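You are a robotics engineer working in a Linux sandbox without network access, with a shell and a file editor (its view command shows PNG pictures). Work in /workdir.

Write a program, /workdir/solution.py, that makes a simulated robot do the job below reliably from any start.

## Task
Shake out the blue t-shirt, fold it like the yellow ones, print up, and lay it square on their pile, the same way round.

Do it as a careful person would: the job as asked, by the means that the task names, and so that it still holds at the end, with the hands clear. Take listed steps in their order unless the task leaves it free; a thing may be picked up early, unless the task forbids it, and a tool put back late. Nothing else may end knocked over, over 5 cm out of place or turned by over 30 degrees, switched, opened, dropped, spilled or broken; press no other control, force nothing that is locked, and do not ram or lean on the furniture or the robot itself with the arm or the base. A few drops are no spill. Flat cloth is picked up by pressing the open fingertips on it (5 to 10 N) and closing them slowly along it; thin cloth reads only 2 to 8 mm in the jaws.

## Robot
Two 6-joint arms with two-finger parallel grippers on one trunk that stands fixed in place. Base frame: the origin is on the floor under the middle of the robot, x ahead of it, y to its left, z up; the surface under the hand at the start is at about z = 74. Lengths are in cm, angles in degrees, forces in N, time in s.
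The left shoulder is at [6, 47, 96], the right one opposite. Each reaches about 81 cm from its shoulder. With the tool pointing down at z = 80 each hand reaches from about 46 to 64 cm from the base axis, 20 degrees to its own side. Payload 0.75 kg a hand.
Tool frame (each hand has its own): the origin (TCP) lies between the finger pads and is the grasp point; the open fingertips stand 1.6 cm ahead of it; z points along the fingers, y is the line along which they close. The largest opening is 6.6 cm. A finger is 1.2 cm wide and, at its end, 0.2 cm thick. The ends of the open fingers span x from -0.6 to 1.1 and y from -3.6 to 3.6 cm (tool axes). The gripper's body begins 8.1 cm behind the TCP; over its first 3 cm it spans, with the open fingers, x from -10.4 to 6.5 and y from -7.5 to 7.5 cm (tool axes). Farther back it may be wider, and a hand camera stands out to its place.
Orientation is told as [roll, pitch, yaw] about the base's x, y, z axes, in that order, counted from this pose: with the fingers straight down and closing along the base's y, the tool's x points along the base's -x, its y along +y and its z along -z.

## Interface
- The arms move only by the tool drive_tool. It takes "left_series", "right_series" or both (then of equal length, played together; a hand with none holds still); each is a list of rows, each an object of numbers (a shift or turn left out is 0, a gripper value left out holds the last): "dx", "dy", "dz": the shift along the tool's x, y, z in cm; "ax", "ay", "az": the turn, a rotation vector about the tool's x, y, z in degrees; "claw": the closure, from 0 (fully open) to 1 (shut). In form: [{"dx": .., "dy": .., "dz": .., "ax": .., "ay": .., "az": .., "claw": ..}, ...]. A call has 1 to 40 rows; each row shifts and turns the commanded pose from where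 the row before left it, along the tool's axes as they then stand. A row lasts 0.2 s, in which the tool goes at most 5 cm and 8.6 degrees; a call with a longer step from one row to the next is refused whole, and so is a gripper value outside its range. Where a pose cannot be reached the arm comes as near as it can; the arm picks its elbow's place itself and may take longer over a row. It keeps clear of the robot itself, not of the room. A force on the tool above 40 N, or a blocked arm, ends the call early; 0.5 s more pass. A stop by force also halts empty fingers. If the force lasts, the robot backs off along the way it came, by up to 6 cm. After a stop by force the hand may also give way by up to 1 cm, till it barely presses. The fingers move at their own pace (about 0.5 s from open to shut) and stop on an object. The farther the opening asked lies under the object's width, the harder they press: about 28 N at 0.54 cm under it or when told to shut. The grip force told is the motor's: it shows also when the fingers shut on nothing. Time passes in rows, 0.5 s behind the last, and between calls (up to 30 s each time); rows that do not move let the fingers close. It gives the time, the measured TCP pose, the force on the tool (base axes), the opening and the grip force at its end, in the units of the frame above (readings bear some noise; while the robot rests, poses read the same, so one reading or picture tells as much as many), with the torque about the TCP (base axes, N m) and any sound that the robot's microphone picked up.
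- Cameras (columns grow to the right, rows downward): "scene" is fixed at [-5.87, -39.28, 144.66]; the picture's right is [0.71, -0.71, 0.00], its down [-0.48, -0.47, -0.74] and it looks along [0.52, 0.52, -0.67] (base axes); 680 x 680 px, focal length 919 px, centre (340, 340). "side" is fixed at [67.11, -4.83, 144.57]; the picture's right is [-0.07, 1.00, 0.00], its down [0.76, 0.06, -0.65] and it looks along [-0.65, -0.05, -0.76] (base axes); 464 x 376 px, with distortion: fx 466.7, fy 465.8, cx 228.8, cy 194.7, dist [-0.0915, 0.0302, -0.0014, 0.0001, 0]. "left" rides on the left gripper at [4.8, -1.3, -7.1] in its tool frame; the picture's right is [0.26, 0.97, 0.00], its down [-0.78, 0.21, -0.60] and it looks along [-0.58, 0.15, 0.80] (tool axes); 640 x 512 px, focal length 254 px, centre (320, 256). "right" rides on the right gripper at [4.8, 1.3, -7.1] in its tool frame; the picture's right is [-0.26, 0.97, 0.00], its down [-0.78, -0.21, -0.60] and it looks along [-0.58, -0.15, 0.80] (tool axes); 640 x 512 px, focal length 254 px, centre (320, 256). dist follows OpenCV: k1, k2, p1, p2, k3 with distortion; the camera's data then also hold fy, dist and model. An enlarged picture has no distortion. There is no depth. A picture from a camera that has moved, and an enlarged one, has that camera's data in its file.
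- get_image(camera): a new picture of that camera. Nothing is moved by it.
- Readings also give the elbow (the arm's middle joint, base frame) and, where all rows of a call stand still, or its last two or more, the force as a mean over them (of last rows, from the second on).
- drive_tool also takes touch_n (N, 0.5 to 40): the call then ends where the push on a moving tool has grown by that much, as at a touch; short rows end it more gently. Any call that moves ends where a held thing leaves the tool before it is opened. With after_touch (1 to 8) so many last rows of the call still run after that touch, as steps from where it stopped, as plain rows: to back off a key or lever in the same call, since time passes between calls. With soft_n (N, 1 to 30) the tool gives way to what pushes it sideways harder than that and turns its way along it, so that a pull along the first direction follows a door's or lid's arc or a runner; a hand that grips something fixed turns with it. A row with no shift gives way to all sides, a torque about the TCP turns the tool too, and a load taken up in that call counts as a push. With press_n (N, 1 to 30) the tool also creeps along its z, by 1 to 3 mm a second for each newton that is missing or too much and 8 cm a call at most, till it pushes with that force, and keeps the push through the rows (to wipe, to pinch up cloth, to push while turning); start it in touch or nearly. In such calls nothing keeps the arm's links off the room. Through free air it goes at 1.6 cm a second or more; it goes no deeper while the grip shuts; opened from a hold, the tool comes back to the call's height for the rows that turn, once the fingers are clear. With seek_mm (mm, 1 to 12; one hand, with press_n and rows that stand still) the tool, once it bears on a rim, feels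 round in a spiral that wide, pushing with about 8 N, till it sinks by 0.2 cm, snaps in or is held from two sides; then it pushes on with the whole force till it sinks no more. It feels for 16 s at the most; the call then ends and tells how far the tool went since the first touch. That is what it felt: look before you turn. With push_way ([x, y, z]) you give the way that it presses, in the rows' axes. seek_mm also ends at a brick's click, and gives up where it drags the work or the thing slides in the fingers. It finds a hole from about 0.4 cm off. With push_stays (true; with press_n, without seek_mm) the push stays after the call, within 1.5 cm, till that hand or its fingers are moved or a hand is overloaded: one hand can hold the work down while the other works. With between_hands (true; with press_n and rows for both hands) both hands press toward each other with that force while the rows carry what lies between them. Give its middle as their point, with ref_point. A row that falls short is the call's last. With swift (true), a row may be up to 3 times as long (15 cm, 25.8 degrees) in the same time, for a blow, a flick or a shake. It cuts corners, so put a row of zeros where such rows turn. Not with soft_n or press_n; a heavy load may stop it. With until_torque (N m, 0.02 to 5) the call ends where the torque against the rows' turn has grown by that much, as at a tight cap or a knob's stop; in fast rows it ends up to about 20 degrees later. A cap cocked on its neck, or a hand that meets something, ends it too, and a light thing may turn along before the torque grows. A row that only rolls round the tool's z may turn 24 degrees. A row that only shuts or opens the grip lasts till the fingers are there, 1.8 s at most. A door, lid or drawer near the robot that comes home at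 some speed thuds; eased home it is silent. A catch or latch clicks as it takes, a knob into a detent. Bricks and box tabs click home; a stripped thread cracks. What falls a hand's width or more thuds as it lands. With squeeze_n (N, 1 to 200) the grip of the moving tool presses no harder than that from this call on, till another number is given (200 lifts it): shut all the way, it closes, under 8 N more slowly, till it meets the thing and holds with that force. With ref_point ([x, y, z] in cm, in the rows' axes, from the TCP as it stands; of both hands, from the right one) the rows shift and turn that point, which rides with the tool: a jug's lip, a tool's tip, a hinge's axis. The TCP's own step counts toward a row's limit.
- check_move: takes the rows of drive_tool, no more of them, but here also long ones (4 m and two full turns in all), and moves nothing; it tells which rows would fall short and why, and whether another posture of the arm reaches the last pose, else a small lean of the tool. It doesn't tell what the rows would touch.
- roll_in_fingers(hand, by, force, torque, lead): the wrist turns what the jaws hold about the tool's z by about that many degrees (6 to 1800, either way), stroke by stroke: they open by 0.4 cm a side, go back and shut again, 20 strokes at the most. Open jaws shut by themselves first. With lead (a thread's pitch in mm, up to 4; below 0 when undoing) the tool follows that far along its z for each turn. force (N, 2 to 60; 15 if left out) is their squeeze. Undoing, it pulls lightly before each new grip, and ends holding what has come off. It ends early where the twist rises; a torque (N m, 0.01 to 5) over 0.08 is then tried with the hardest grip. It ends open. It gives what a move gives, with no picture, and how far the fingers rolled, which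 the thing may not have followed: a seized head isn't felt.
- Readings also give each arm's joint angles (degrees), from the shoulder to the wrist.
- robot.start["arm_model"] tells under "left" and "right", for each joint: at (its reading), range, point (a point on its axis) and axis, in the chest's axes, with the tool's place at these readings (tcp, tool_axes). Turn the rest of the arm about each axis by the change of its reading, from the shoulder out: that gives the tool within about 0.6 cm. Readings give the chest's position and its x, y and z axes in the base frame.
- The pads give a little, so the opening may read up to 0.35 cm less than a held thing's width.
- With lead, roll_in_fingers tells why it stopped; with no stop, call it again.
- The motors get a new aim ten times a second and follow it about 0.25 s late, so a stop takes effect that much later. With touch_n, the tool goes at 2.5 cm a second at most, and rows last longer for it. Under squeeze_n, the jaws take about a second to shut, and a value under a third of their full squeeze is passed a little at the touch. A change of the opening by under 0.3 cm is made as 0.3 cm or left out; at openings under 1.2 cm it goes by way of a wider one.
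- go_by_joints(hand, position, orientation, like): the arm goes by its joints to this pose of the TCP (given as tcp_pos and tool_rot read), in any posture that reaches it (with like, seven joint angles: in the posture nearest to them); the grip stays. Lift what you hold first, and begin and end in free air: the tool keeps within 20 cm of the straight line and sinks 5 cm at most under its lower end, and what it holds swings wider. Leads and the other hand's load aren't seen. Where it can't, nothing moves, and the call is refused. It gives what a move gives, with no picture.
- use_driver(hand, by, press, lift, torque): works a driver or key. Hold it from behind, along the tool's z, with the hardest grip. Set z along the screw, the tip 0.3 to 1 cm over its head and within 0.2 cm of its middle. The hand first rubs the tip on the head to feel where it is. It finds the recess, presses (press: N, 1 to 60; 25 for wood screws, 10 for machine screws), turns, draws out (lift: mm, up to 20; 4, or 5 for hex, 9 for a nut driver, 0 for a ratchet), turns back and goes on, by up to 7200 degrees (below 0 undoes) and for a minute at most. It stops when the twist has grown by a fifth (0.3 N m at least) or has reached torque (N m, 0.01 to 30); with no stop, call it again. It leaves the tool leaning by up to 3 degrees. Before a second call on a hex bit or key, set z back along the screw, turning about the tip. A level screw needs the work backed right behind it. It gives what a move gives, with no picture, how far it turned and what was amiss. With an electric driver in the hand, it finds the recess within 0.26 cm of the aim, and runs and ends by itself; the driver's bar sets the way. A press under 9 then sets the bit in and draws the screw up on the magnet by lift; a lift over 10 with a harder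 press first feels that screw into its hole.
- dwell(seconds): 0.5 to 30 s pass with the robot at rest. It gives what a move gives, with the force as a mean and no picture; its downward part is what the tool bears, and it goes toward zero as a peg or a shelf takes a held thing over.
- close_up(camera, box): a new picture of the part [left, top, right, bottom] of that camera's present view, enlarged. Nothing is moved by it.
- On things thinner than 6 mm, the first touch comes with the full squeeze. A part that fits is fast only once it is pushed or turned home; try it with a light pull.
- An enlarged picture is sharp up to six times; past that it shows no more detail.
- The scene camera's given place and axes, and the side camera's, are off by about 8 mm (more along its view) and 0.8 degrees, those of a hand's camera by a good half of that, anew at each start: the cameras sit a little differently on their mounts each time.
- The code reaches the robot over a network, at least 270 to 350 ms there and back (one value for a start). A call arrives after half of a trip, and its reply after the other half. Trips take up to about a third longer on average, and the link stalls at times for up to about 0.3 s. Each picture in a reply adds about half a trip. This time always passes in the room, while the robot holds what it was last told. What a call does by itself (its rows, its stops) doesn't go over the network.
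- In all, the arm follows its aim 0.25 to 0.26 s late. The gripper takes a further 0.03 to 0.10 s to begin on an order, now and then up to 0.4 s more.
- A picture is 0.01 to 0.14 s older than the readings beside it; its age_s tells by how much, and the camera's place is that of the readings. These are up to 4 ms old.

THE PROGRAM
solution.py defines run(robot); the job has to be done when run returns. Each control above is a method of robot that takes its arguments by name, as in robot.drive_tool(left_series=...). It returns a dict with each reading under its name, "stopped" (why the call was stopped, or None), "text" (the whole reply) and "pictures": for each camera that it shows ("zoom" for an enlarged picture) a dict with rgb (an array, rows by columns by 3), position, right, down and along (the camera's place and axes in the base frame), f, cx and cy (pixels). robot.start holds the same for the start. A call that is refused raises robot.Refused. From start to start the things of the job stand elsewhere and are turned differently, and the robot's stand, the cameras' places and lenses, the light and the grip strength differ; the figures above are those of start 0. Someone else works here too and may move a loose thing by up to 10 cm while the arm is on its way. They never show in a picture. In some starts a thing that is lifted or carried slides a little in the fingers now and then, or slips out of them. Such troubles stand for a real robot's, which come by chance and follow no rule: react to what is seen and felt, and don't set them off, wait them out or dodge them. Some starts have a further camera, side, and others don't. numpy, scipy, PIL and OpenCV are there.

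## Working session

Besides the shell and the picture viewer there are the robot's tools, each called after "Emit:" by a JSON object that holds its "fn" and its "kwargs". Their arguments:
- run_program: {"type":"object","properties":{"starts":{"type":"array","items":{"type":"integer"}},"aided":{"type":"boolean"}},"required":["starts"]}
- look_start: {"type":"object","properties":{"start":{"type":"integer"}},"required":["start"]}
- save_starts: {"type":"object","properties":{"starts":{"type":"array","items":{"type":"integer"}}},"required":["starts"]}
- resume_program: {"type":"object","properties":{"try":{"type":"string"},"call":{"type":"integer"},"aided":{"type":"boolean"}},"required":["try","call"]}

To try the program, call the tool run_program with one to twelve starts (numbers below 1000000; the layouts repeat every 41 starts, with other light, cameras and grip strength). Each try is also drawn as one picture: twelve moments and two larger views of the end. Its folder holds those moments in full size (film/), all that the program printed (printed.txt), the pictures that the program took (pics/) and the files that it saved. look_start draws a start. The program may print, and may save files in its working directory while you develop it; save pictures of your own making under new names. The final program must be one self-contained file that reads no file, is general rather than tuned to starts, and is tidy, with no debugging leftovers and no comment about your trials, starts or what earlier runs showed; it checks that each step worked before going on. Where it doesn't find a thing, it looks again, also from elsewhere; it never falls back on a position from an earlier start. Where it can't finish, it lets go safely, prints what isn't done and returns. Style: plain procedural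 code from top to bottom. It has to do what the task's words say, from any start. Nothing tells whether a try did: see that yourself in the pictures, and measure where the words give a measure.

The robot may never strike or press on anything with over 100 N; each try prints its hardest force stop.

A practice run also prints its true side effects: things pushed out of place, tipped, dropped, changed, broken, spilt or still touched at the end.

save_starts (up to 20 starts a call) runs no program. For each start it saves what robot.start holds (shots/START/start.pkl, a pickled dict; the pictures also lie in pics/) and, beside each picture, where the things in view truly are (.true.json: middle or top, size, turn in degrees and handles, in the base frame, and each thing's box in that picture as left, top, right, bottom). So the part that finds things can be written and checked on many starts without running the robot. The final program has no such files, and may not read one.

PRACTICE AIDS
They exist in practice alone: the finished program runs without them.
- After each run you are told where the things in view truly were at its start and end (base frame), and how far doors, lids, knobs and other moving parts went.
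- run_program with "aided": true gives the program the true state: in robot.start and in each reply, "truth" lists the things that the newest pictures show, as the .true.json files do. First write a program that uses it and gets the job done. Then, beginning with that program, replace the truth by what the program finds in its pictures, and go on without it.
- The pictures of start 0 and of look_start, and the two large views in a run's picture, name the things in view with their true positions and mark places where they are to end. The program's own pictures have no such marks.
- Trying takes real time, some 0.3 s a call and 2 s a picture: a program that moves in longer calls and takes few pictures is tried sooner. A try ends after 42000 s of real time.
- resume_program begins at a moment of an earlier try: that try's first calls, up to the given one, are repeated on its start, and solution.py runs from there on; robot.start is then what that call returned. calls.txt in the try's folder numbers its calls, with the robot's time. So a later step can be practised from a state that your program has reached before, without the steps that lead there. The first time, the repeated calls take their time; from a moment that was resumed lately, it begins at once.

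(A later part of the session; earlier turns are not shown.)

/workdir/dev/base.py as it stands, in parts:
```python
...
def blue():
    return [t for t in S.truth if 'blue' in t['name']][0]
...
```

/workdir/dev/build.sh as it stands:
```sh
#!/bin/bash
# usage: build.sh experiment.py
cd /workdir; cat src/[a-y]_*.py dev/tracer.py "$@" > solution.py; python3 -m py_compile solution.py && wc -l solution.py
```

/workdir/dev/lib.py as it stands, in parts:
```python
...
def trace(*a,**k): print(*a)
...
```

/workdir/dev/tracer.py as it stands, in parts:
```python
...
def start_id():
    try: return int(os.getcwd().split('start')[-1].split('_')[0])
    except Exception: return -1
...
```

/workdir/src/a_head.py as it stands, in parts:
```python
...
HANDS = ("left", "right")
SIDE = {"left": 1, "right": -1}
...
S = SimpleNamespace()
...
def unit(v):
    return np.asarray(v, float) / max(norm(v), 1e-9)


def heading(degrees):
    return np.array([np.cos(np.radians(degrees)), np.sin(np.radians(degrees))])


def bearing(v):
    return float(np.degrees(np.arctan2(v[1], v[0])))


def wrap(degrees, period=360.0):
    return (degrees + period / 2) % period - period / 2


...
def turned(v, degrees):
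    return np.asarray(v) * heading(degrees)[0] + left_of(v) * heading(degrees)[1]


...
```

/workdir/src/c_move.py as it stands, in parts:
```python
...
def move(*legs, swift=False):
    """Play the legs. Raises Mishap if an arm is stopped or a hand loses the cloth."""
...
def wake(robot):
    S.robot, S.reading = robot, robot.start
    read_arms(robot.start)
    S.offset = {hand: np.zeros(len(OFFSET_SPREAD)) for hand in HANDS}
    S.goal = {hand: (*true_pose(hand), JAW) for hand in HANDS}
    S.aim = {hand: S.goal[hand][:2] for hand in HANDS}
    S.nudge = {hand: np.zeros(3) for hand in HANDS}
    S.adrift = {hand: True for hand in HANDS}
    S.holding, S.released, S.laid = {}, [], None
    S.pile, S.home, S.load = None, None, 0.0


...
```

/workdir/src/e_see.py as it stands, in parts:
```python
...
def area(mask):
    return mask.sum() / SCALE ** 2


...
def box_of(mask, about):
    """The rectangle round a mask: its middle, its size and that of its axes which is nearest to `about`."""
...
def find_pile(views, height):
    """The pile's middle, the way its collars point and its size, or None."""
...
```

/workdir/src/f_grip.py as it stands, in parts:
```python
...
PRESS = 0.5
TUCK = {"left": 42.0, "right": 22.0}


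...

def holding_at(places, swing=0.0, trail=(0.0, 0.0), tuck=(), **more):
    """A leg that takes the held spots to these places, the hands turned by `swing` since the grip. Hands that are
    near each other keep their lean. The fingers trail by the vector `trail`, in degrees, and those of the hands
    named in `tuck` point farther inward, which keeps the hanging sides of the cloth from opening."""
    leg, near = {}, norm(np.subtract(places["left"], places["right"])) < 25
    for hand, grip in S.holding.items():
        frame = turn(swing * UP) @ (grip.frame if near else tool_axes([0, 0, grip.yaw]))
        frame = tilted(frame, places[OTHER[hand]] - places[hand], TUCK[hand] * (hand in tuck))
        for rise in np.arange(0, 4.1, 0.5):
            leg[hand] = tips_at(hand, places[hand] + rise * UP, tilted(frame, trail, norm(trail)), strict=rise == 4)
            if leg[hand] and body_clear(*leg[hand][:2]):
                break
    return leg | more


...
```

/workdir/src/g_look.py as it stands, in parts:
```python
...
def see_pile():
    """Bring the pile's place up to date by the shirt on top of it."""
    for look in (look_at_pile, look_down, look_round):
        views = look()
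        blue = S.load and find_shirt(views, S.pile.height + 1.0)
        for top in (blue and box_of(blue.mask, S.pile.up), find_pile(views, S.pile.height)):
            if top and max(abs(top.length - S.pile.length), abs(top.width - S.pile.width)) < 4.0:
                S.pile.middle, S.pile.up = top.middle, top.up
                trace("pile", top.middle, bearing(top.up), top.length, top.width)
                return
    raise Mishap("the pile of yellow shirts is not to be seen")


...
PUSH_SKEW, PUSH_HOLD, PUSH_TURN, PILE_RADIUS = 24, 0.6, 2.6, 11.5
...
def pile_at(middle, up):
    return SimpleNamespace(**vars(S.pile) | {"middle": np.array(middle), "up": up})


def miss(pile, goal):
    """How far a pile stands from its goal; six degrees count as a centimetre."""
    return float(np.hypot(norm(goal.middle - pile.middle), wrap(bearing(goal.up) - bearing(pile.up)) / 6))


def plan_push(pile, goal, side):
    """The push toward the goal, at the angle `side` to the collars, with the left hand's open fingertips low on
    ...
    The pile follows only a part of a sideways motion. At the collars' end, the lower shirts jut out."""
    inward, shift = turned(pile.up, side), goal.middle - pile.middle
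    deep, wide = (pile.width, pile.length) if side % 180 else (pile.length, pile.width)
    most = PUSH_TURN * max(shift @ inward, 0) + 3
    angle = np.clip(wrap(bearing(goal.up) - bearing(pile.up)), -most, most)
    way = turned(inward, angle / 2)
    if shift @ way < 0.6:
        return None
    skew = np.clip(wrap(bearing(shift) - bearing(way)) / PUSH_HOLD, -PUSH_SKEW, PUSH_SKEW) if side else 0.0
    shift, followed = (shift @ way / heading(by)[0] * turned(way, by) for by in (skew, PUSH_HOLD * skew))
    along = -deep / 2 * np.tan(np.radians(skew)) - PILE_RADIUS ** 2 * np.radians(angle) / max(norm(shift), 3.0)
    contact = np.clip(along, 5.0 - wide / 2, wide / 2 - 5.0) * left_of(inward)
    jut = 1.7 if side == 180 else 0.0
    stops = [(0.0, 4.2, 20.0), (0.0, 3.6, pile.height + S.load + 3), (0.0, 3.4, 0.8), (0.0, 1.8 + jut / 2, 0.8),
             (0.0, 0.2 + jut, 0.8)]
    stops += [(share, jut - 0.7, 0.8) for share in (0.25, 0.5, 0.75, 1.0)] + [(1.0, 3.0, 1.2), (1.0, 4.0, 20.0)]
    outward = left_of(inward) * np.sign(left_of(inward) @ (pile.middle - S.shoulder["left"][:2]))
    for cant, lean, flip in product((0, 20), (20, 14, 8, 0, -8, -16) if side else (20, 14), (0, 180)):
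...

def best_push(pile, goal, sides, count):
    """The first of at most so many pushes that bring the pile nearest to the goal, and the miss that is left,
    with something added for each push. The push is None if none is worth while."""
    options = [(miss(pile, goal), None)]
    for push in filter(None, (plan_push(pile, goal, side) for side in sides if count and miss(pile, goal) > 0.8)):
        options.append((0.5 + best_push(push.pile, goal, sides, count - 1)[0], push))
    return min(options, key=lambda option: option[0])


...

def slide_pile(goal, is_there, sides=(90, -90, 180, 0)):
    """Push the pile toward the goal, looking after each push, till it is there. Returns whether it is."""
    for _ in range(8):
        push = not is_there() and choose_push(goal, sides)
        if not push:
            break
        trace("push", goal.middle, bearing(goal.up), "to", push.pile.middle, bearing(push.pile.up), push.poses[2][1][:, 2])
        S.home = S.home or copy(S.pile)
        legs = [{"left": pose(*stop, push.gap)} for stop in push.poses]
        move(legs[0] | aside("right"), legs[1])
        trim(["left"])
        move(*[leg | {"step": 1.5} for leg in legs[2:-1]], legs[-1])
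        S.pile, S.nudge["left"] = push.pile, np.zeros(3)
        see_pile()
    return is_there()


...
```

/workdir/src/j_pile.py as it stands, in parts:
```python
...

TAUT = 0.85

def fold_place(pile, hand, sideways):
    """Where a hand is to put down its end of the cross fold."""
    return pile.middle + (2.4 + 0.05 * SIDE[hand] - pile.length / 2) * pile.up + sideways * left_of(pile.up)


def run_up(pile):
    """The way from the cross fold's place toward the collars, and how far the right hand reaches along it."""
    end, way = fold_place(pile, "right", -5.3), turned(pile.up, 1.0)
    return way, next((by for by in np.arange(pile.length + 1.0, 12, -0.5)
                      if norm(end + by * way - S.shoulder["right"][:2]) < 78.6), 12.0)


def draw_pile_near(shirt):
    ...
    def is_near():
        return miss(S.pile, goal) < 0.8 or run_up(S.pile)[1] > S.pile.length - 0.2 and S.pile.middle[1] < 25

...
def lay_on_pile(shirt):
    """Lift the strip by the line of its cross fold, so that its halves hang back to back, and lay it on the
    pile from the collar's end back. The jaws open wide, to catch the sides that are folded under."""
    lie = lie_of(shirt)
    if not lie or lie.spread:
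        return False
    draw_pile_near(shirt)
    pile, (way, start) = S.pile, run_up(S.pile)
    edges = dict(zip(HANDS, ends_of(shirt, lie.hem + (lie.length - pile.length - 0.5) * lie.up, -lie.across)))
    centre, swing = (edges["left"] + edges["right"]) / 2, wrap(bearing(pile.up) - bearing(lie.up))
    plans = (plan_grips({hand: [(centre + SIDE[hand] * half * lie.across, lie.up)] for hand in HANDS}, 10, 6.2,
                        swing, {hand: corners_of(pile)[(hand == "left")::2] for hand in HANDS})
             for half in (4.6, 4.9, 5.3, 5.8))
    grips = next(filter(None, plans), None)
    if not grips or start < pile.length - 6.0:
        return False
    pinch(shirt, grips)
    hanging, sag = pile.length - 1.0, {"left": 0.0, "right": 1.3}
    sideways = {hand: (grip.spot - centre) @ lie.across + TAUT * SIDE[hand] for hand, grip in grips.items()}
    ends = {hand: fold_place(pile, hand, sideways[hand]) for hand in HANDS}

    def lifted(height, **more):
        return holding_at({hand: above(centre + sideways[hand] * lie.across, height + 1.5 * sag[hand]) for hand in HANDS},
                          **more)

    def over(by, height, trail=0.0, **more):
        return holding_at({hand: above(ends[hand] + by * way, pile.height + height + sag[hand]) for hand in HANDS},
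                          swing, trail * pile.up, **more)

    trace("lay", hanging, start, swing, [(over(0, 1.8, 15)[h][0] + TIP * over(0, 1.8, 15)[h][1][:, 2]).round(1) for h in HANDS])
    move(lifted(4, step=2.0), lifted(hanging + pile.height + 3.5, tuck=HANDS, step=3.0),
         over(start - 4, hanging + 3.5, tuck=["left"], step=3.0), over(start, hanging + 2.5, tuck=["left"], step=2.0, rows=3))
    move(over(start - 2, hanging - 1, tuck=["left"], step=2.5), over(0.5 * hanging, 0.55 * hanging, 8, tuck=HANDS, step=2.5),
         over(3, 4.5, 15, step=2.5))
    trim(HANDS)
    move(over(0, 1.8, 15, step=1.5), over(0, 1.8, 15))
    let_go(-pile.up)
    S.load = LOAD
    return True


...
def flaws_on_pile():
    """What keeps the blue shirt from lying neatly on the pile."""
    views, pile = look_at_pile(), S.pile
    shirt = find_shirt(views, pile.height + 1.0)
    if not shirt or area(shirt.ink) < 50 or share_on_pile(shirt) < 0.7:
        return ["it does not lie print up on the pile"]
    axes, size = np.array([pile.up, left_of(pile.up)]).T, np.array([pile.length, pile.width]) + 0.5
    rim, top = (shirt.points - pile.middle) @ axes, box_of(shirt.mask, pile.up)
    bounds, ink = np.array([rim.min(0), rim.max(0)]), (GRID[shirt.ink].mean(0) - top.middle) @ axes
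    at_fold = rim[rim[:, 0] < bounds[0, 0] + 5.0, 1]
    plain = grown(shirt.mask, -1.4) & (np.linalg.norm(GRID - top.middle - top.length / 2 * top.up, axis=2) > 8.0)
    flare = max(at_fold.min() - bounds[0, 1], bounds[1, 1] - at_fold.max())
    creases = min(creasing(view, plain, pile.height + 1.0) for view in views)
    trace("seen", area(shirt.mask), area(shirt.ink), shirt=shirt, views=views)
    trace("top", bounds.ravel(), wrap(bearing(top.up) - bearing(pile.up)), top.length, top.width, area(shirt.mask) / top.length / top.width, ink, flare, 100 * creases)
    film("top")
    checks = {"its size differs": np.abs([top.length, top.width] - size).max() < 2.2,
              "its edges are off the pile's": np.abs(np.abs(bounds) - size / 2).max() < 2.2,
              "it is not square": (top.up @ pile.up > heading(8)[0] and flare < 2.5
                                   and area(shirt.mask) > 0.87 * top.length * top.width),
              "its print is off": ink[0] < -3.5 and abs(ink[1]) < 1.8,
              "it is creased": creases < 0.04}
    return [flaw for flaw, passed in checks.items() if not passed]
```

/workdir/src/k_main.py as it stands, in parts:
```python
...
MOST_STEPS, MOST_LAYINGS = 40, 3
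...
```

```bash
cd /workdir; cp old/src_020/g_look.py src/g_look.py; cp old/src_020/a_head.py src/a_head.py; PYTHONPATH=/workdir/dev python3 - <<'E'
s=open('src/g_look.py').read()
s=s.replace("-PUSH_SKEW, PUSH_SKEW)\n","-PUSH_SKEW, PUSH_SKEW) if side else 0.0\n")
a=s.index('def best_push'); b=s.index('def slide_pile')
s=s[:a]+'''HEADS, ADV, FB, STEPC, GAIN = (1, 0.5, 0), 1.0, 0.0, 0.5, 0.75


def best_push(pile, goal, sides, count):
    options = [(miss(pile, goal), None)]
    aims = [(pile_at(goal.middle, unit(share * goal.up + (1 - share) * pile.up)), side)
            for side in sides for share in (HEADS if side == 90 else (1,))]
    for push in filter(None, (plan_push(pile, *aim) for aim in aims if count and miss(pile, goal) > 0.8)):
        end = push.pile
        left = best_push(end, goal, sides, count - 1)[0]
        if ADV and count > 1 and 90 in sides:
            left = (left + best_push(pile_at(end.middle + ADV * unit(end.middle - pile.middle), turned(end.up, 4 * ADV)), goal, sides, count - 1)[0]) / 2
        options.append((STEPC + left, push))
    return min(options, key=lambda option: option[0])


def choose_push(goal, sides):
    """The next push toward the goal. If none helps much, the first leg of a zigzag."""
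    left, push = best_push(S.pile, goal, sides, 3)
    if left < GAIN * miss(S.pile, goal) or 90 not in sides:
        return push
    ahead, sign = goal.middle[0] - S.pile.middle[0], 1 if S.pile.middle[1] < 30 else -1
    turning = S.pile.middle + [ahead / 2, sign * np.clip(1.3 * abs(ahead), 5, 9)]
    return plan_push(S.pile, pile_at(turning, unit(S.pile.up + goal.up) if FB is None else heading(FB)), 90 * sign) or push


'''+s[b:]
open('src/g_look.py','w').write(s)
E
cd dev; r(){ echo "$1 $(X="$1" B=2.5 HARD=1 timeout 500 python3 t55.py src $2 1.5)"; }; (r "HEADS=(1,);ADV=0;FB=None" 40; r "HEADS=(1,);ADV=0;FB=0" 40;  r "HEADS=(1,);ADV=0;FB=-8" 40; r "HEADS=(1,0);ADV=0;FB=0" 40;  r "HEADS=(1,.5,0);ADV=0;FB=0" 40; r "HEADS=(1,0);ADV=0;FB=-8" 40 ) & (r "HEADS=(1,0);ADV=1;FB=0" 30;  r "HEADS=(1,);ADV=1;FB=0" 30 ); wait
```

```text
HEADS=(1,);ADV=0;FB=None pushes 2.73 max 8  miss mean 1.76  >2.7: 0.043  dist>4.2: 0.032 max 11.5  time 0.03 max 0.1
HEADS=(1,);ADV=0;FB=0 pushes 2.80 max 8  miss mean 1.64  >2.7: 0.027  dist>4.2: 0.009 max 7.9  time 0.03 max 0.2
HEADS=(1,);ADV=0;FB=-8 pushes 2.89 max 8  miss mean 1.74  >2.7: 0.030  dist>4.2: 0.018 max 8.0  time 0.03 max 0.2
HEADS=(1,0);ADV=1;FB=0 pushes 2.56 max 8  miss mean 1.61  >2.7: 0.009  dist>4.2: 0.003 max 5.2  time 0.15 max 0.5
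HEADS=(1,0);ADV=0;FB=0 pushes 2.64 max 8  miss mean 1.67  >2.7: 0.020  dist>4.2: 0.009 max 6.3  time 0.03 max 0.2
HEADS=(1,.5,0);ADV=0;FB=0 pushes 2.40 max 8  miss mean 1.63  >2.7: 0.016  dist>4.2: 0.000 max 3.8  time 0.04 max 0.3
HEADS=(1,);ADV=1;FB=0 pushes 2.72 max 8  miss mean 1.63  >2.7: 0.021  dist>4.2: 0.006 max 5.2  time 0.09 max 0.4
HEADS=(1,0);ADV=0;FB=-8 pushes 2.73 max 8  miss mean 1.77  >2.7: 0.039  dist>4.2: 0.009 max 6.2  time 0.03 max 0.2
```

```bash
cd /workdir/dev; r(){ echo "$1 $(X="$1" B=$3 HARD=1 timeout 560 python3 t55.py src $2 $4)"; }; (r "HEADS=(1,.5,0);ADV=0;FB=0" 120 3 1.6;  r "HEADS=(.9,.4,0);ADV=0;FB=0" 120 3 1.6;  r "HEADS=(.8,.2);ADV=0;FB=0" 120 3 1.6 ) & (r "HEADS=(1,.5,0);ADV=1;FB=0" 70 3 1.6 ); wait
```

```text
HEADS=(1,.5,0);ADV=0;FB=0 pushes 2.46 max 8  miss mean 1.71  >2.7: 0.024  dist>4.2: 0.009 max 10.7  time 0.04 max 0.4
HEADS=(.9,.4,0);ADV=0;FB=0 pushes 2.32 max 8  miss mean 1.73  >2.7: 0.023  dist>4.2: 0.008 max 6.9  time 0.03 max 0.5
HEADS=(1,.5,0);ADV=1;FB=0 pushes 2.40 max 8  miss mean 1.72  >2.7: 0.018  dist>4.2: 0.004 max 7.5  time 0.18 max 0.8
HEADS=(.8,.2);ADV=0;FB=0 pushes 2.37 max 8  miss mean 1.78  >2.7: 0.030  dist>4.2: 0.011 max 8.9  time 0.03 max 0.2
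```

```bash
cd /workdir; python3 - <<'E'
def sub(f,a,b):
    s=open(f).read(); assert s.count(a)==1,(f,a,s.count(a)); open(f,'w').write(s.replace(a,b))
s=open('src/g_look.py').read()
a=s.index('HEADS, ADV'); b=s.index('def slide_pile')
s=s[:a]+'''def best_push(pile, goal, sides, count):
    """The miss that is left after at most so many pushes, with something added for each, and the first of them,
    or None if none is worth while. A push to the left may leave the turning, or half of it, for later."""
    options = [(miss(pile, goal), None)]
    aims = [(pile_at(goal.middle, unit(share * goal.up + (1 - share) * pile.up)), side)
            for side in sides for share in ((1.0, 0.5, 0.0) if side == 90 else (1.0,))]
    for push in filter(None, (plan_push(pile, *aim) for aim in aims if count and miss(pile, goal) > 0.8)):
        options.append((0.5 + best_push(push.pile, goal, sides, count - 1)[0], push))
    return min(options, key=lambda option: option[0])


def choose_push(goal, sides):
    """The next push toward the goal. If none helps much, the first leg of a zigzag."""
    left, push = best_push(S.pile, goal, sides, 3)
    if left < 0.75 * miss(S.pile, goal) or 90 not in sides:
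        return push
    ahead, sign = goal.middle[0] - S.pile.middle[0], 1 if S.pile.middle[1] < 30 else -1
    turning = S.pile.middle + [ahead / 2, sign * np.clip(1.3 * abs(ahead), 5, 9)]
    return plan_push(S.pile, pile_at(turning, heading(0)), 90 * sign) or push


'''+s[b:]
open('src/g_look.py','w').write(s)
sub('src/g_look.py','''        for top in (blue and box_of(blue.mask, S.pile.up), find_pile(views, S.pile.height)):
            if top and max(abs(top.length - S.pile.length), abs(top.width - S.pile.width)) < 4.0:
                S.pile.middle, S.pile.up = top.middle, top.up
                trace("pile", top.middle, bearing(top.up), top.length, top.width)''','''        for top, askew in ((blue and box_of(blue.mask, S.pile.up), S.askew), (find_pile(views, S.pile.height), 0.0)):
            if top and max(abs(top.length - S.pile.length), abs(top.width - S.pile.width)) < 4.0:
                S.pile.middle, S.pile.up = top.middle, turned(top.up, -askew)
                trace("pile", top.middle, bearing(S.pile.up), top.length, top.width)''')
sub('src/c_move.py','S.pile, S.home, S.load = None, None, 0.0','S.pile, S.home, S.load, S.askew = None, None, 0.0, 0.0')
sub('src/j_pile.py','''    bounds, ink = np.array([rim.min(0), rim.max(0)])''','''    S.askew = wrap(bearing(top.up) - bearing(pile.up))
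    bounds, ink = np.array([rim.min(0), rim.max(0)])''')
sub('src/j_pile.py','''(top.up @ pile.up > heading(8)[0] and flare < 2.5
                                   and area(shirt.mask) > 0.87 * top.length * top.width),''','''abs(S.askew) < 8 and flare < 2.5 and area(shirt.mask) > 0.87 * top.length * top.width,''')
# tuck
sub('src/f_grip.py','TUCK = {"left": 42.0, "right": 22.0}\n','')
sub('src/f_grip.py','tuck=(), **more','tuck=(0.0, 0.0), **more')
sub('src/f_grip.py','''The fingers trail by the vector `trail`, in degrees, and those of the hands
    named in `tuck` point farther inward, which keeps the hanging sides of the cloth from opening."""''','''The fingers trail by the vector `trail` and point farther inward by `tuck`,
    left and right, which keeps the hanging sides of the cloth from opening. Both are in degrees."""''')
sub('src/f_grip.py','TUCK[hand] * (hand in tuck))','tuck[HANDS.index(hand)])')
sub('src/j_pile.py','''    move(lifted(4, step=2.0), lifted(hanging + pile.height + 3.5, tuck=HANDS, step=3.0),
         over(start - 4, hanging + 3.5, tuck=["left"], step=3.0), over(start, hanging + 2.5, tuck=["left"], step=2.0, rows=3))
    move(over(start - 2, hanging - 1, tuck=["left"], step=2.5), over(0.5 * hanging, 0.55 * hanging, 8, tuck=HANDS, step=2.5),''','''    move(lifted(4, step=2.0), lifted(hanging + pile.height + 3.5, tuck=TUCKS[0], step=3.0),
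         over(start - 4, hanging + 3.5, tuck=TUCKS[1], step=3.0), over(start, hanging + 2.5, tuck=TUCKS[2], step=2.0, rows=3))
    move(over(start - 2, hanging - 1, tuck=TUCKS[3], step=2.5), over(0.5 * hanging, 0.55 * hanging, 8, tuck=TUCKS[4], step=2.5),''')
sub('src/j_pile.py','TAUT = 0.85','TAUT, LONGER = 1.1, 0.8\nTUCKS = [(38, 22), (38, 0), (24, 0), (18, 0), (12, 12)]')
sub('src/j_pile.py','(2.4 + 0.05 * SIDE[hand] - pile.length / 2)','(2.4 - 0.75 * LONGER + 0.05 * SIDE[hand] - pile.length / 2)')
sub('src/j_pile.py','np.arange(pile.length + 1.0, 12, -0.5)','np.arange(pile.length + 1.0 + LONGER, 12, -0.5)')
sub('src/j_pile.py','run_up(S.pile)[1] > S.pile.length - 0.2 and','run_up(S.pile)[1] > S.pile.length - 0.2 + 0.75 * LONGER and')
sub('src/j_pile.py','(lie.length - pile.length - 0.5)','(lie.length - pile.length - 0.5 - LONGER)')
sub('src/j_pile.py','hanging, sag = pile.length - 1.0,','hanging, sag = pile.length - 1.0 + LONGER,')
E
sed -n '/^def see_pile/,/^# ---/p' src/g_look.py; cd dev; B=2 V= python3 t55.py src 10 1.2; cat mock.py | head -70; cat sum.sh
```

```text
def see_pile():
    """Bring the pile's place up to date by the shirt on top of it."""
    for look in (look_at_pile, look_down, look_round):
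        views = look()
        blue = S.load and find_shirt(views, S.pile.height + 1.0)
        for top, askew in ((blue and box_of(blue.mask, S.pile.up), S.askew), (find_pile(views, S.pile.height), 0.0)):
            if top and max(abs(top.length - S.pile.length), abs(top.width - S.pile.width)) < 4.0:
                S.pile.middle, S.pile.up = top.middle, turned(top.up, -askew)
                trace("pile", top.middle, bearing(S.pile.up), top.length, top.width)
                return
    raise Mishap("the pile of yellow shirts is not to be seen")


# ---------------------------------------------------------------- sliding the pile
pushes 1.73 max 8  miss mean 1.35  >2.7: 0.005  dist>4.2: 0.005 max 6.0  time 0.03 max 0.2
"""Kinematic stand-in for the robot: checks limits and that the code runs."""
import sys, os, pickle, json, glob, numpy as np, importlib.util
N=[]; SH=float(os.environ.get('SH',2.0))
def note(*a):
    if a not in N: N.append(a)
def cloud(mod,h,p,f):
    B=mod.BODY; B=np.vstack([B,(B[:,None]+B).reshape(-1,3)[::3]/2,[[0,0,0]]]); pts=mod.joint_axes(h,mod.inverse(h,p,f))[1]
    ring=[a*f[:,0]+b*f[:,1] for a,b in((4,0),(-4,0),(0,4),(0,-4))]
    arm=[p-f[:,2]*z+r for z in (12,16,20,24) for r in ring]+[pts[2]+t*(pts[3]-pts[2])+4*np.array(r) for t in np.arange(0,1.01,.15) for r in((1,0,0),(-1,0,0),(0,1,0),(0,-1,0),(0,0,1),(0,0,-1))]
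    return np.vstack([p+B@f.T,arm])
def make(mod,s):
    st=pickle.load(open(f'/workdir/shots/{s}/start.pkl','rb')); th=[]
    for f in glob.glob(f'/workdir/shots/{s}/pics/*true.json'): th+=json.load(open(f))['things']
    st['truth']=th
    class Rb:
        class Refused(Exception): pass
        start=st; t=0
        P={h:(np.array(st[h+'_tcp_pos']),mod.tool_axes(st[h+'_tool_rot'])) for h in mod.HANDS}; W={h:6.6 for h in mod.HANDS}
        def rd(self):
            r=dict(st); r['time_s']=self.t; r['stopped']=None; r['text']=''
            for h,(p,f) in self.P.items():
                r[h+'_tcp_pos']=p.round(2).tolist(); r[h+'_tool_rot']=mod.Rotation.from_matrix(f@mod.TOOL_DOWN).as_euler('xyz',degrees=True).tolist(); r[h+'_grip_width']=max(self.W[h],.4)
            return r
        def drive_tool(self,swift=False,**k):
            m=3 if swift else 1
            n=len(k.get('left_series') or k.get('right_series')); assert n<=40; worst=99
            for i in range(n):
                for h in mod.HANDS:
                    if not k.get(h+'_series'): continue
                    r=k[h+'_series'][i]; p,f=self.P[h]; d=np.array([r['dx'],r['dy'],r['dz']]); a=np.array([r['ax'],r['ay'],r['az']])
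                    assert np.linalg.norm(d)<=5*m and np.linalg.norm(a)<=8.6*m,r
                    q0=mod.inverse(h,p,f); self.P[h]=(p+f@d,f@mod.turn(a)); self.W[h]=6.6*(1-r['claw']); q=mod.inverse(h,*self.P[h])
                    if abs(q-q0).max()>25*m: note('JUMP',sys._getframe(2).f_code.co_name,h)
                    if getattr(mod.S,'pile',None) is not None and not mod.body_clear(self.P[h][0]+[0,0,.6],self.P[h][1]) and sys._getframe(2).f_code.co_name!='slide_pile': note('TOUCH',sys._getframe(2).f_code.co_name,h,*(self.P[h][0].round().tolist() if os.environ.get('WHERE') else ()))
                d=np.linalg.norm(cloud(mod,'left',*self.P['left'])[:,None]-cloud(mod,'right',*self.P['right']),axis=2).min()
                if d<worst: worst=d; at=[self.P[h][0].round() for h in mod.HANDS]
            if worst<4.5: note('NEAR',sys._getframe(2).f_code.co_name,round(worst))
            self.t+=.2*n+.85
            return self.rd()
        def go_by_joints(self,hand,position,orientation,like): self.P[hand]=(np.array(position),mod.tool_axes(orientation)); return self.rd()
        def get_image(self,camera): self.t+=.5; return {'pictures':{camera:st['pictures'][camera]}}
        def check_move(self,**k): return {'text':''}
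        def dwell(self,seconds): return self.rd()
    return Rb()

def poly(mod,pts,ink=None):
    import cv2
    m=np.zeros(mod.GRID.shape[:2],np.uint8); cv2.fillPoly(m,[((np.array(pts)-mod.ORIGIN)*mod.SCALE)[:,::-1].round().astype(np.int32)],1)
    return mod.shape_of(m>0,m<0 if ink is None else np.linalg.norm(mod.GRID-ink,axis=2)<5)
def stub(mod,st):
    S=mod.S; th={t['name']+('U' if t.get('foot_top_z',[0,0])[1]>77 else ''):t for t in st['truth']}
    p=th.get('folded yellow t-shirtU') or dict(centre=[45.5,38.2],yaw=-85); up=mod.heading(p['yaw']+90); c=np.array(p['centre'][:2])
    mod.calibrate=lambda v:setattr(S,'fingers',{}) or True
    mod.pile_height=lambda v:4.0
    mod.find_pile=lambda v,h:mod.SimpleNamespace(middle=S.pile.middle if S.pile else c,up=S.pile.up if S.pile else up,height=4.0,length=22.2,width=18.6)
    n=th['checked napkin']; ne=max(q[1] for q in n['corners']+n['own_corners'])
    mod.find_clutter=lambda v:(mod.GRID[...,1]<ne)&(mod.GRID[...,1]>-56)&(abs(mod.GRID[...,0]-n['centre'][0])<5)
    mod.show=lambda *a,**k:np.zeros((4,4,3),np.uint8); mod.has_moved=lambda *a:False; mod.creasing=lambda *a:0.02
    own=np.array(th['blue t-shirt']['own_corners'])[:,:2]; Q=mod.turn(mod.UP*(mod.bearing(own[3]-own[2])-mod.bearing([-4.1,20.1])))[:2,:2]
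    heap=[own[2]+Q@(np.array(q)-[38.1,-20.7]) for q in [(38.3,-23),(46.2,-19),(44,-11),(43,-2),(36,-0.5),(33.2,1.9),(29,-1.6),(27.5,-8),(32,-19),(36,-18)]]
    half=[(0,16.1),(25.5,16.1),(25.5,19.8),(31,20),(38.3,13),(43.5,5),(42,0)]; full=half+[(u,-v) for u,v in half[-2::-1]]; m=mod.LANE_Y
    s1=[(92-x,y) for x,y in [(62,m+16),(39,m+16),(36,m+20),(33,m+19),(28,m+20),(34,m+10),(36,m),(34,m-10),(28,m-21),(38,m-16),(62,m-16)]]
    flat=[(24.7+u,m+v) for u,v in full]
    ST={'heap':lambda:(heap,None),'s1':lambda:(s1,(53,m)),'flat':lambda:(flat,(50.1,m)),'down':lambda:(flat,None),
        'far':lambda:([(62-u*.85,m+v) for u,v in full],(40,m)),'fardown':lambda:([(62-u*.85,m+v) for u,v in full],None),
        'side':lambda:([(44+v,3-u*.75) for u,v in full],None),'rope':lambda:([(33,9),(36,11),(50,2),(59,-8),(54,-15),(46,-9)],None),
        'half':lambda:([(24.7+u,m+4.5+min(v,7.3)) for u,v in full],(50.1,m+4.5)),'strip':lambda:([(24.7+u,m+SH+np.clip(v,-8.2,8.2)) for u,v in full],(50.1,m+SH)),
        'top':lambda:(mod.corners_of(S.pile)[[0,1,3,2]],S.pile.middle-5.5*S.pile.up),'wide':lambda:(S.pile.middle+(mod.corners_of(S.pile)[[0,1,3,2]]-S.pile.middle)*1.17,S.pile.middle-5.5*S.pile.up)}
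    seq=os.environ.get('SEQ','heap s1 flat half strip top').split()
    mod.find_shirt=lambda v,h:poly(mod,*ST[seq[0]]())
#!/bin/bash
cd /workdir; for d in runs/$1_*; do echo "== ${d:5} $(grep ^variant $d/trace.txt | cut -c9-)"; grep -E '^(top |flaws)' $d/trace.txt | cut -c1-170 | tr '\n' ' '; echo; grep -E '^(STEP|MISHAP|hem|lay |fold )' $d/trace.txt | awk '{ if($1=="hem") printf "h%.0f ", $2; else if($1=="MISHAP") printf "[%s] ", substr($0,8,50); else if($1=="lay") printf "LAY "; else if($1=="fold") printf "F "; else if($1=="STEP" && $2=="lay_on_pile") printf "| "; else if ($2=="spread_by_corners") printf "C "; else if ($2=="drag_into_lane") printf "D ";}'; echo; done
```

```bash
cd /workdir; cat > dev/e18.py <<'E'


import json
V=SimpleNamespace()
_run=run; _flaws=flaws_on_pile
def truth(tag):
    b=blue() or {}; y=[t for t in S.reading.get('truth') or [] if 'yellow' in t['name'] and t['foot_top_z'][1]>77]
    if y: V.y=y[0]
    trace('truth',json.dumps(dict(tag=tag,blue=b,pile=getattr(V,'y',None))))
def run(robot):
    global MOST_STEPS, MOST_LAYINGS, flaws_on_pile
    k=STARTS.index(start_id()) if start_id() in STARTS else start_id()%12
    V.ease=[16,27][k%2]; TUCKS[2:]=[(V.ease+6,0),(V.ease,0),(.7*V.ease,.7*V.ease)]
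    MOST_STEPS=9; MOST_LAYINGS=1
    def flaws_on_pile():
        f=_flaws(); trace('flaws',f); truth('laid'); return f
    S.robot=robot; trace('variant',vars(V))
    try: _run(robot); truth('end')
    except Exception as e:
        import traceback; trace('STOP',traceback.format_exc()); print('stop:',repr(e)[:80])
STARTS=[126,124,114,137, 135,140,120,149, 143,147,116,153]
E
bash dev/build.sh dev/e18.py; cd dev; SH=1.2 SEQ="heap s1 flat half strip top" WHERE=1 timeout 500 python3 mock.py 14 32 35 3 25 1 2>&1 | cut -c1-260 | tail -30
```

```text
1424 solution.py
The blue shirt lies folded on the pile.
   14 271 ('NEAR', 'pinch', 4) ('NEAR', 'lift_and_shake', 4)
The blue shirt lies folded on the pile.
   32 243 ('NEAR', 'pinch', 4) ('NEAR', 'lift_and_shake', 4)
The blue shirt lies folded on the pile.
   35 273 ('NEAR', 'pinch', 4) ('NEAR', 'lift_and_shake', 3)
The blue shirt lies folded on the pile.
   3 312
The blue shirt lies folded on the pile.
   25 312 ('NEAR', 'pinch', 4) ('NEAR', 'lift_and_shake', 4)
The blue shirt lies folded on the pile.
   1 291 ('NEAR', 'lift_and_shake', 4)
```

Emit:
{"fn": "run_program", "kwargs": {"starts": [126,124,114,137,135,140,120,149,143,147,116,153], "aided": true}}

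```text
start 126: the program ran to its end; ended at 366 s after 158 calls; force stops 0; side effects: none; picture: runs/021_start126/film.png
truly, at the start (base frame, cm): blue t-shirt middle [38.5, -18.1, 77.2], its own corners (two of the hem, then the upper outer ends) [[30.7, -19.5, 74.1], [37.8, -17.9, 74.1], [44.6, -27.3, 74.1], [32.1, -11.2, 74.1]], the middle of its top edge [47.1, -19.4, 74.5], 20% lying open; checked napkin middle [40.2, -53.4, 76.5], its own corners [[38.0, -53.2, 75.2], [38.1, -41.9, 74.4], [40.0, -64.7, 77.2], [36.7, -59.5, 74.0]], 19% lying open; folded yellow t-shirt middle [45.2, 22.2, 77.1], turned -69.0 degrees; folded yellow t-shirt middle [46.5, 22.0, 75.0], turned -72.0 degrees
truly, at the end (base frame, cm): blue t-shirt middle [44.6, 22.2, 79.5], its own corners (two of the hem, then the upper outer ends) [[49.6, 28.6, 78.8], [52.1, 21.1, 79.1], [49.8, 24.4, 79.1], [50.9, 26.9, 78.4]], the middle of its top edge [55.9, 25.5, 78.3], 29% lying open; folded yellow t-shirt middle [45.8, 22.7, 77.1], turned -74.0 degrees; folded yellow t-shirt middle [46.2, 23.1, 75.0], turned -75.0 degrees; checked napkin middle [40.2, -53.4, 76.5], its own corners [[38.0, -53.2, 75.2], [38.1, -41.9, 74.4], [40.0, -64.7, 77.2], [36.7, -59.5, 74.0]], 19% lying open
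The blue shirt lies folded on the pile.

start 124: the program ran to its end; ended at 406 s after 177 calls; force stops 0; side effects: none; picture: runs/021_start124/film.png
truly, at the start (base frame, cm): blue t-shirt middle [41.2, -16.0, 77.2], its own corners (two of the hem, then the upper outer ends) [[33.4, -17.7, 74.1], [40.4, -15.8, 74.1], [47.5, -25.0, 74.1], [34.6, -9.3, 74.1]], the middle of its top edge [49.8, -17.0, 74.5], 20% lying open; folded yellow t-shirt middle [46.2, 25.4, 77.1], turned -99.0 degrees; folded yellow t-shirt middle [47.0, 23.9, 75.0], turned -102.0 degrees; checked napkin middle [40.2, -53.4, 76.5], its own corners [[38.0, -53.2, 75.2], [38.1, -41.9, 74.4], [40.0, -64.7, 77.2], [36.7, -59.5, 74.0]], 19% lying open
truly, at the end (base frame, cm): blue t-shirt middle [45.4, 26.3, 79.6], its own corners (two of the hem, then the upper outer ends) [[51.1, 29.6, 79.4], [51.8, 21.3, 78.9], [50.9, 27.7, 78.2], [50.7, 30.2, 80.1]], the middle of its top edge [57.3, 23.9, 78.3], 30% lying open; folded yellow t-shirt middle [46.4, 26.0, 77.1], turned -101.0 degrees; folded yellow t-shirt middle [47.0, 25.4, 75.0], turned -101.0 degrees; checked napkin middle [40.2, -53.4, 76.5], its own corners [[38.0, -53.2, 75.2], [38.1, -41.9, 74.4], [40.0, -64.7, 77.2], [36.7, -59.5, 74.0]], 19% lying open
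The blue shirt lies folded on the pile.

start 114: the program ran to its end; ended at 302 s after 152 calls; force stops 0; side effects: none; picture: runs/021_start114/film.png
truly, at the start (base frame, cm): blue t-shirt middle [33.1, -8.9, 77.2], its own corners (two of the hem, then the upper outer ends) [[25.5, -11.1, 74.1], [32.4, -8.7, 74.1], [40.1, -17.5, 74.1], [26.1, -2.6, 74.1]], the middle of its top edge [41.8, -9.3, 74.5], 20% lying open; folded yellow t-shirt middle [40.2, 30.8, 77.1], turned -80.0 degrees; folded yellow t-shirt middle [41.6, 30.9, 75.0], turned -82.0 degrees; checked napkin middle [35.2, -48.4, 76.5], its own corners [[33.0, -48.2, 75.2], [33.1, -36.9, 74.4], [35.0, -59.7, 77.2], [31.7, -54.5, 74.0]], 19% lying open
truly, at the end (base frame, cm): blue t-shirt middle [48.2, 0.6, 74.8], its own corners (two of the hem, then the upper outer ends) [[25.9, 0.0, 74.2], [26.2, -1.5, 74.2], [59.4, -6.6, 74.1], [57.8, -2.0, 74.1]], the middle of its top edge [67.5, 2.7, 74.2], 47% lying open; folded yellow t-shirt middle [40.2, 30.8, 77.1], turned -80.0 degrees; folded yellow t-shirt middle [41.6, 30.9, 75.0], turned -82.0 degrees
Looking again: an arm fell short
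Looking again: an arm fell short
Looking again: an arm fell short
Looking again: an arm fell short
Not done: the blue shirt is not folded and on the pile

start 137: the program ran to its end; ended at 373 s after 166 calls; force stops 0; side effects: none; picture: runs/021_start137/film.png
truly, at the start (base frame, cm): blue t-shirt middle [39.0, -0.8, 77.2], its own corners (two of the hem, then the upper outer ends) [[31.6, 2.0, 74.1], [38.6, -0.2, 74.1], [39.6, -11.8, 74.1], [37.1, 8.5, 74.1]], the middle of its top edge [45.8, -6.2, 74.5], 21% lying open; checked napkin middle [40.2, -43.4, 76.5], its own corners [[38.0, -43.2, 75.2], [38.1, -31.9, 74.4], [40.0, -54.7, 77.2], [36.7, -49.5, 74.0]], 19% lying open; folded yellow t-shirt middle [45.9, 33.5, 77.1], turned -66.0 degrees
truly, at the end (base frame, cm): blue t-shirt middle [42.5, 33.3, 79.5], its own corners (two of the hem, then the upper outer ends) [[46.4, 36.8, 79.1], [50.1, 32.2, 78.7], [47.4, 34.9, 78.2], [46.2, 36.7, 79.4]], the middle of its top edge [54.0, 36.1, 78.3], 30% lying open; folded yellow t-shirt middle [43.4, 33.5, 77.1], turned -73.0 degrees; folded yellow t-shirt middle [44.9, 34.2, 75.0], turned -77.0 degrees; checked napkin middle [40.2, -43.4, 76.5], its own corners [[38.0, -43.2, 75.2], [38.1, -31.9, 74.4], [40.0, -54.7, 77.2], [36.7, -49.5, 74.0]], 19% lying open
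The blue shirt lies folded on the pile.

start 135: the program ran to its end; ended at 367 s after 162 calls; force stops 0; side effects: none; picture: runs/021_start135/film.png
truly, at the start (base frame, cm): blue t-shirt middle [36.9, -14.1, 77.2], its own corners (two of the hem, then the upper outer ends) [[29.8, -17.7, 74.1], [36.1, -14.1, 74.1], [45.3, -21.2, 74.1], [28.8, -9.2, 74.1]], the middle of its top edge [45.5, -12.9, 74.5], 20% lying open; folded yellow t-shirt middle [46.0, 22.5, 77.1], turned -100.0 degrees; checked napkin middle [40.2, -48.4, 76.5], its own corners [[38.0, -48.2, 75.2], [38.1, -36.9, 74.4], [40.0, -59.7, 77.2], [36.7, -54.5, 74.0]], 19% lying open; folded yellow t-shirt middle [46.8, 21.1, 75.0], turned -102.0 degrees
truly, at the end (base frame, cm): blue t-shirt middle [45.2, 22.7, 79.7], its own corners (two of the hem, then the upper outer ends) [[51.8, 25.2, 78.8], [50.6, 18.0, 78.7], [51.7, 20.0, 78.7], [52.0, 23.5, 78.7]], the middle of its top edge [56.5, 20.0, 78.3], 29% lying open; folded yellow t-shirt middle [46.3, 22.7, 77.1], turned -103.0 degrees; folded yellow t-shirt middle [46.5, 22.3, 75.0], turned -102.0 degrees; checked napkin middle [40.2, -48.4, 76.5], its own corners [[38.0, -48.2, 75.2], [38.1, -36.9, 74.4], [40.0, -59.7, 77.2], [36.7, -54.5, 74.0]], 19% lying open
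The blue shirt lies folded on the pile.

start 140: the program ran to its end; ended at 314 s after 144 calls; force stops 0; side effects: none; picture: runs/021_start140/film.png
truly, at the start (base frame, cm): blue t-shirt middle [37.8, -1.2, 77.2], its own corners (two of the hem, then the upper outer ends) [[30.2, -3.5, 74.1], [37.0, -1.0, 74.1], [44.9, -9.6, 74.1], [30.6, 4.9, 74.1]], the middle of its top edge [46.4, -1.4, 74.5], 21% lying open; checked napkin middle [40.2, -43.4, 76.5], its own corners [[38.0, -43.2, 75.2], [38.1, -31.9, 74.4], [40.0, -54.7, 77.2], [36.7, -49.5, 74.0]], 19% lying open; folded yellow t-shirt middle [45.7, 29.7, 77.1], turned -75.0 degrees; folded yellow t-shirt middle [47.0, 29.9, 75.0], turned -78.0 degrees
truly, at the end (base frame, cm): blue t-shirt middle [45.6, 30.9, 79.6], its own corners (two of the hem, then the upper outer ends) [[51.7, 35.2, 79.5], [53.2, 30.0, 79.0], [49.8, 34.0, 79.6], [49.7, 35.3, 80.2]], the middle of its top edge [56.9, 33.0, 78.3], 28% lying open; folded yellow t-shirt middle [46.1, 31.2, 77.1], turned -78.0 degrees; folded yellow t-shirt middle [46.7, 31.9, 75.0], turned -80.0 degrees; checked napkin middle [40.2, -43.4, 76.5], its own corners [[38.0, -43.2, 75.2], [38.1, -31.9, 74.4], [40.0, -54.7, 77.2], [36.7, -49.5, 74.0]], 19% lying open
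The blue shirt lies folded on the pile.

start 120: the program ran to its end; ended at 329 s after 148 calls; force stops 0; side effects: none; picture: runs/021_start120/film.png
truly, at the start (base frame, cm): blue t-shirt middle [38.4, -1.1, 77.2], its own corners (two of the hem, then the upper outer ends) [[30.5, -0.6, 74.1], [37.8, -0.7, 74.1], [42.1, -11.5, 74.1], [33.9, 7.2, 74.1]], the middle of its top edge [46.4, -4.4, 74.5], 21% lying open; folded yellow t-shirt middle [45.4, 28.5, 77.1], turned -87.0 degrees; folded yellow t-shirt middle [46.5, 27.9, 75.0], turned -90.0 degrees
truly, at the end (base frame, cm): blue t-shirt middle [44.9, 29.3, 79.6], its own corners (two of the hem, then the upper outer ends) [[52.0, 35.3, 79.3], [52.3, 23.1, 78.8], [49.9, 29.3, 78.7], [51.5, 32.0, 78.6]], the middle of its top edge [56.7, 27.8, 78.3], 30% lying open; folded yellow t-shirt middle [46.0, 28.5, 77.1], turned -94.0 degrees; folded yellow t-shirt middle [46.2, 28.4, 75.0], turned -94.0 degrees; checked napkin middle [40.2, -43.4, 76.5], its own corners [[38.0, -43.2, 75.2], [38.1, -31.9, 74.4], [40.0, -54.7, 77.2], [36.7, -49.5, 74.0]], 19% lying open
Not done: the blue shirt is folded, but its edges are off the pile's and it is not square

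start 149: the program ran to its end; ended at 312 s after 143 calls; force stops 0; side effects: none; picture: runs/021_start149/film.png
truly, at the start (base frame, cm): blue t-shirt middle [35.5, -16.1, 77.2], its own corners (two of the hem, then the upper outer ends) [[27.9, -18.6, 74.1], [34.7, -15.9, 74.1], [42.8, -24.4, 74.1], [28.2, -10.1, 74.1]], the middle of its top edge [44.1, -16.2, 74.5], 20% lying open; folded yellow t-shirt middle [40.9, 17.0, 77.1], turned -87.0 degrees; folded yellow t-shirt middle [42.1, 16.3, 75.0], turned -90.0 degrees; checked napkin middle [35.2, -53.4, 76.5], its own corners [[33.0, -53.2, 75.2], [33.1, -41.9, 74.4], [35.0, -64.7, 77.2], [31.7, -59.5, 74.0]], 19% lying open
truly, at the end (base frame, cm): blue t-shirt middle [38.8, 17.4, 79.7], its own corners (two of the hem, then the upper outer ends) [[43.1, 19.1, 78.9], [43.9, 15.7, 78.8], [43.9, 18.0, 78.3], [44.9, 20.3, 78.4]], the middle of its top edge [51.0, 17.4, 79.2], 28% lying open; folded yellow t-shirt middle [40.1, 17.2, 77.1], turned -85.0 degrees; folded yellow t-shirt middle [41.5, 17.6, 75.0], turned -87.0 degrees; checked napkin middle [35.2, -53.4, 76.5], its own corners [[33.0, -53.2, 75.2], [33.1, -41.9, 74.4], [35.0, -64.7, 77.2], [31.7, -59.5, 74.0]], 19% lying open
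The blue shirt lies folded on the pile.

start 143: the program ran to its end; ended at 318 s after 146 calls; force stops 0; side effects: none; picture: runs/021_start143/film.png
truly, at the start (base frame, cm): blue t-shirt middle [40.1, -2.7, 77.2], its own corners (two of the hem, then the upper outer ends) [[32.2, -3.5, 74.1], [39.4, -2.3, 74.1], [45.5, -12.3, 74.1], [34.2, 4.8, 74.1]], the middle of its top edge [48.5, -4.5, 74.5], 20% lying open; folded yellow t-shirt middle [46.0, 35.1, 77.1], turned -70.0 degrees; folded yellow t-shirt middle [47.3, 35.0, 75.0], turned -72.0 degrees
truly, at the end (base frame, cm): blue t-shirt middle [45.4, 36.3, 79.7], its own corners (two of the hem, then the upper outer ends) [[48.6, 42.1, 80.3], [52.1, 34.6, 78.8], [49.7, 40.0, 78.3], [47.4, 40.7, 79.3]], the middle of its top edge [56.7, 39.0, 78.3], 30% lying open; folded yellow t-shirt middle [46.6, 37.1, 75.0], turned -76.0 degrees; checked napkin middle [40.2, -43.4, 76.5], its own corners [[38.0, -43.2, 75.2], [38.1, -31.9, 74.4], [40.0, -54.7, 77.2], [36.7, -49.5, 74.0]], 19% lying open
The blue shirt lies folded on the pile.

start 147: the program ran to its end; ended at 276 s after 132 calls; force stops 0; side effects: none; picture: runs/021_start147/film.png
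truly, at the start (base frame, cm): blue t-shirt middle [31.4, -12.4, 77.2], its own corners (two of the hem, then the upper outer ends) [[23.5, -11.6, 74.1], [30.8, -12.0, 74.1], [34.8, -22.9, 74.1], [27.2, -4.0, 74.1]], the middle of its top edge [39.4, -16.0, 74.5], 20% lying open; folded yellow t-shirt middle [41.1, 32.7, 77.1], turned -93.0 degrees; folded yellow t-shirt middle [42.1, 31.6, 75.0], turned -95.0 degrees; checked napkin middle [35.2, -48.4, 76.5], its own corners [[33.0, -48.2, 75.2], [33.1, -36.9, 74.4], [35.0, -59.7, 77.2], [31.7, -54.5, 74.0]], 19% lying open
truly, at the end (base frame, cm): blue t-shirt middle [39.8, 33.9, 79.5], its own corners (two of the hem, then the upper outer ends) [[47.0, 41.5, 78.7], [47.0, 31.7, 78.8], [45.0, 35.8, 78.5], [44.6, 38.5, 79.2]], the middle of its top edge [52.0, 32.7, 78.9], 30% lying open; folded yellow t-shirt middle [40.7, 33.4, 77.1], turned -91.0 degrees; folded yellow t-shirt middle [42.0, 33.3, 75.0], turned -92.0 degrees; checked napkin middle [35.2, -48.4, 76.5], its own corners [[33.0, -48.2, 75.2], [33.1, -36.9, 74.4], [35.0, -59.7, 77.2], [31.7, -54.5, 74.0]], 19% lying open
The blue shirt lies folded on the pile.

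start 116: the program ran to its end; ended at 400 s after 172 calls; force stops 0; side effects: none; picture: runs/021_start116/film.png
truly, at the start (base frame, cm): blue t-shirt middle [41.7, -1.9, 77.2], its own corners (two of the hem, then the upper outer ends) [[33.9, -1.1, 74.1], [41.1, -1.5, 74.1], [45.0, -12.5, 74.1], [37.6, 6.5, 74.1]], the middle of its top edge [49.7, -5.5, 74.5], 20% lying open; folded yellow t-shirt middle [45.4, 36.3, 77.1], turned -64.0 degrees; folded yellow t-shirt middle [46.7, 35.8, 75.0], turned -67.0 degrees; checked napkin middle [40.2, -43.4, 76.5], its own corners [[38.0, -43.2, 75.2], [38.1, -31.9, 74.4], [40.0, -54.7, 77.2], [36.7, -49.5, 74.0]], 19% lying open
truly, at the end (base frame, cm): blue t-shirt middle [43.6, 36.0, 79.7], its own corners (two of the hem, then the upper outer ends) [[45.3, 42.2, 78.6], [49.7, 36.9, 78.8], [46.3, 40.3, 78.3], [46.2, 42.1, 79.1]], the middle of its top edge [54.5, 41.2, 78.8], 30% lying open; folded yellow t-shirt middle [44.2, 35.8, 77.1], turned -65.0 degrees; folded yellow t-shirt middle [44.6, 36.1, 75.0], turned -71.0 degrees; checked napkin middle [40.2, -43.4, 76.5], its own corners [[38.0, -43.2, 75.2], [38.1, -31.9, 74.4], [40.0, -54.7, 77.2], [36.7, -49.5, 74.0]], 19% lying open
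The blue shirt lies folded on the pile.

start 153: the program ran to its end; ended at 291 s after 138 calls; force stops 0; side effects: none; picture: runs/021_start153/film.png
truly, at the start (base frame, cm): blue t-shirt middle [32.5, -7.2, 77.2], its own corners (two of the hem, then the upper outer ends) [[24.9, -9.4, 74.1], [31.7, -7.0, 74.1], [39.5, -15.7, 74.1], [25.4, -1.0, 74.1]], the middle of its top edge [41.2, -7.6, 74.5], 21% lying open; checked napkin middle [35.2, -48.4, 76.5], its own corners [[33.0, -48.2, 75.2], [33.1, -36.9, 74.4], [35.0, -59.7, 77.2], [31.7, -54.5, 74.0]], 19% lying open; folded yellow t-shirt middle [40.9, 31.6, 77.1], turned -96.0 degrees; folded yellow t-shirt middle [41.8, 30.1, 75.0], turned -99.0 degrees
truly, at the end (base frame, cm): blue t-shirt middle [40.0, 32.0, 79.6], its own corners (two of the hem, then the upper outer ends) [[47.0, 38.6, 78.7], [46.7, 27.0, 79.1], [46.2, 33.1, 78.5], [43.3, 34.3, 79.1]], the middle of its top edge [52.5, 30.9, 78.3], 31% lying open; folded yellow t-shirt middle [41.0, 32.0, 77.1], turned -95.0 degrees; folded yellow t-shirt middle [42.1, 31.4, 75.0], turned -96.0 degrees; checked napkin middle [35.2, -48.4, 76.5], its own corners [[33.0, -48.2, 75.2], [33.1, -36.9, 74.4], [35.0, -59.7, 77.2], [31.7, -54.5, 74.0]], 19% lying open
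The blue shirt lies folded on the pile.
```

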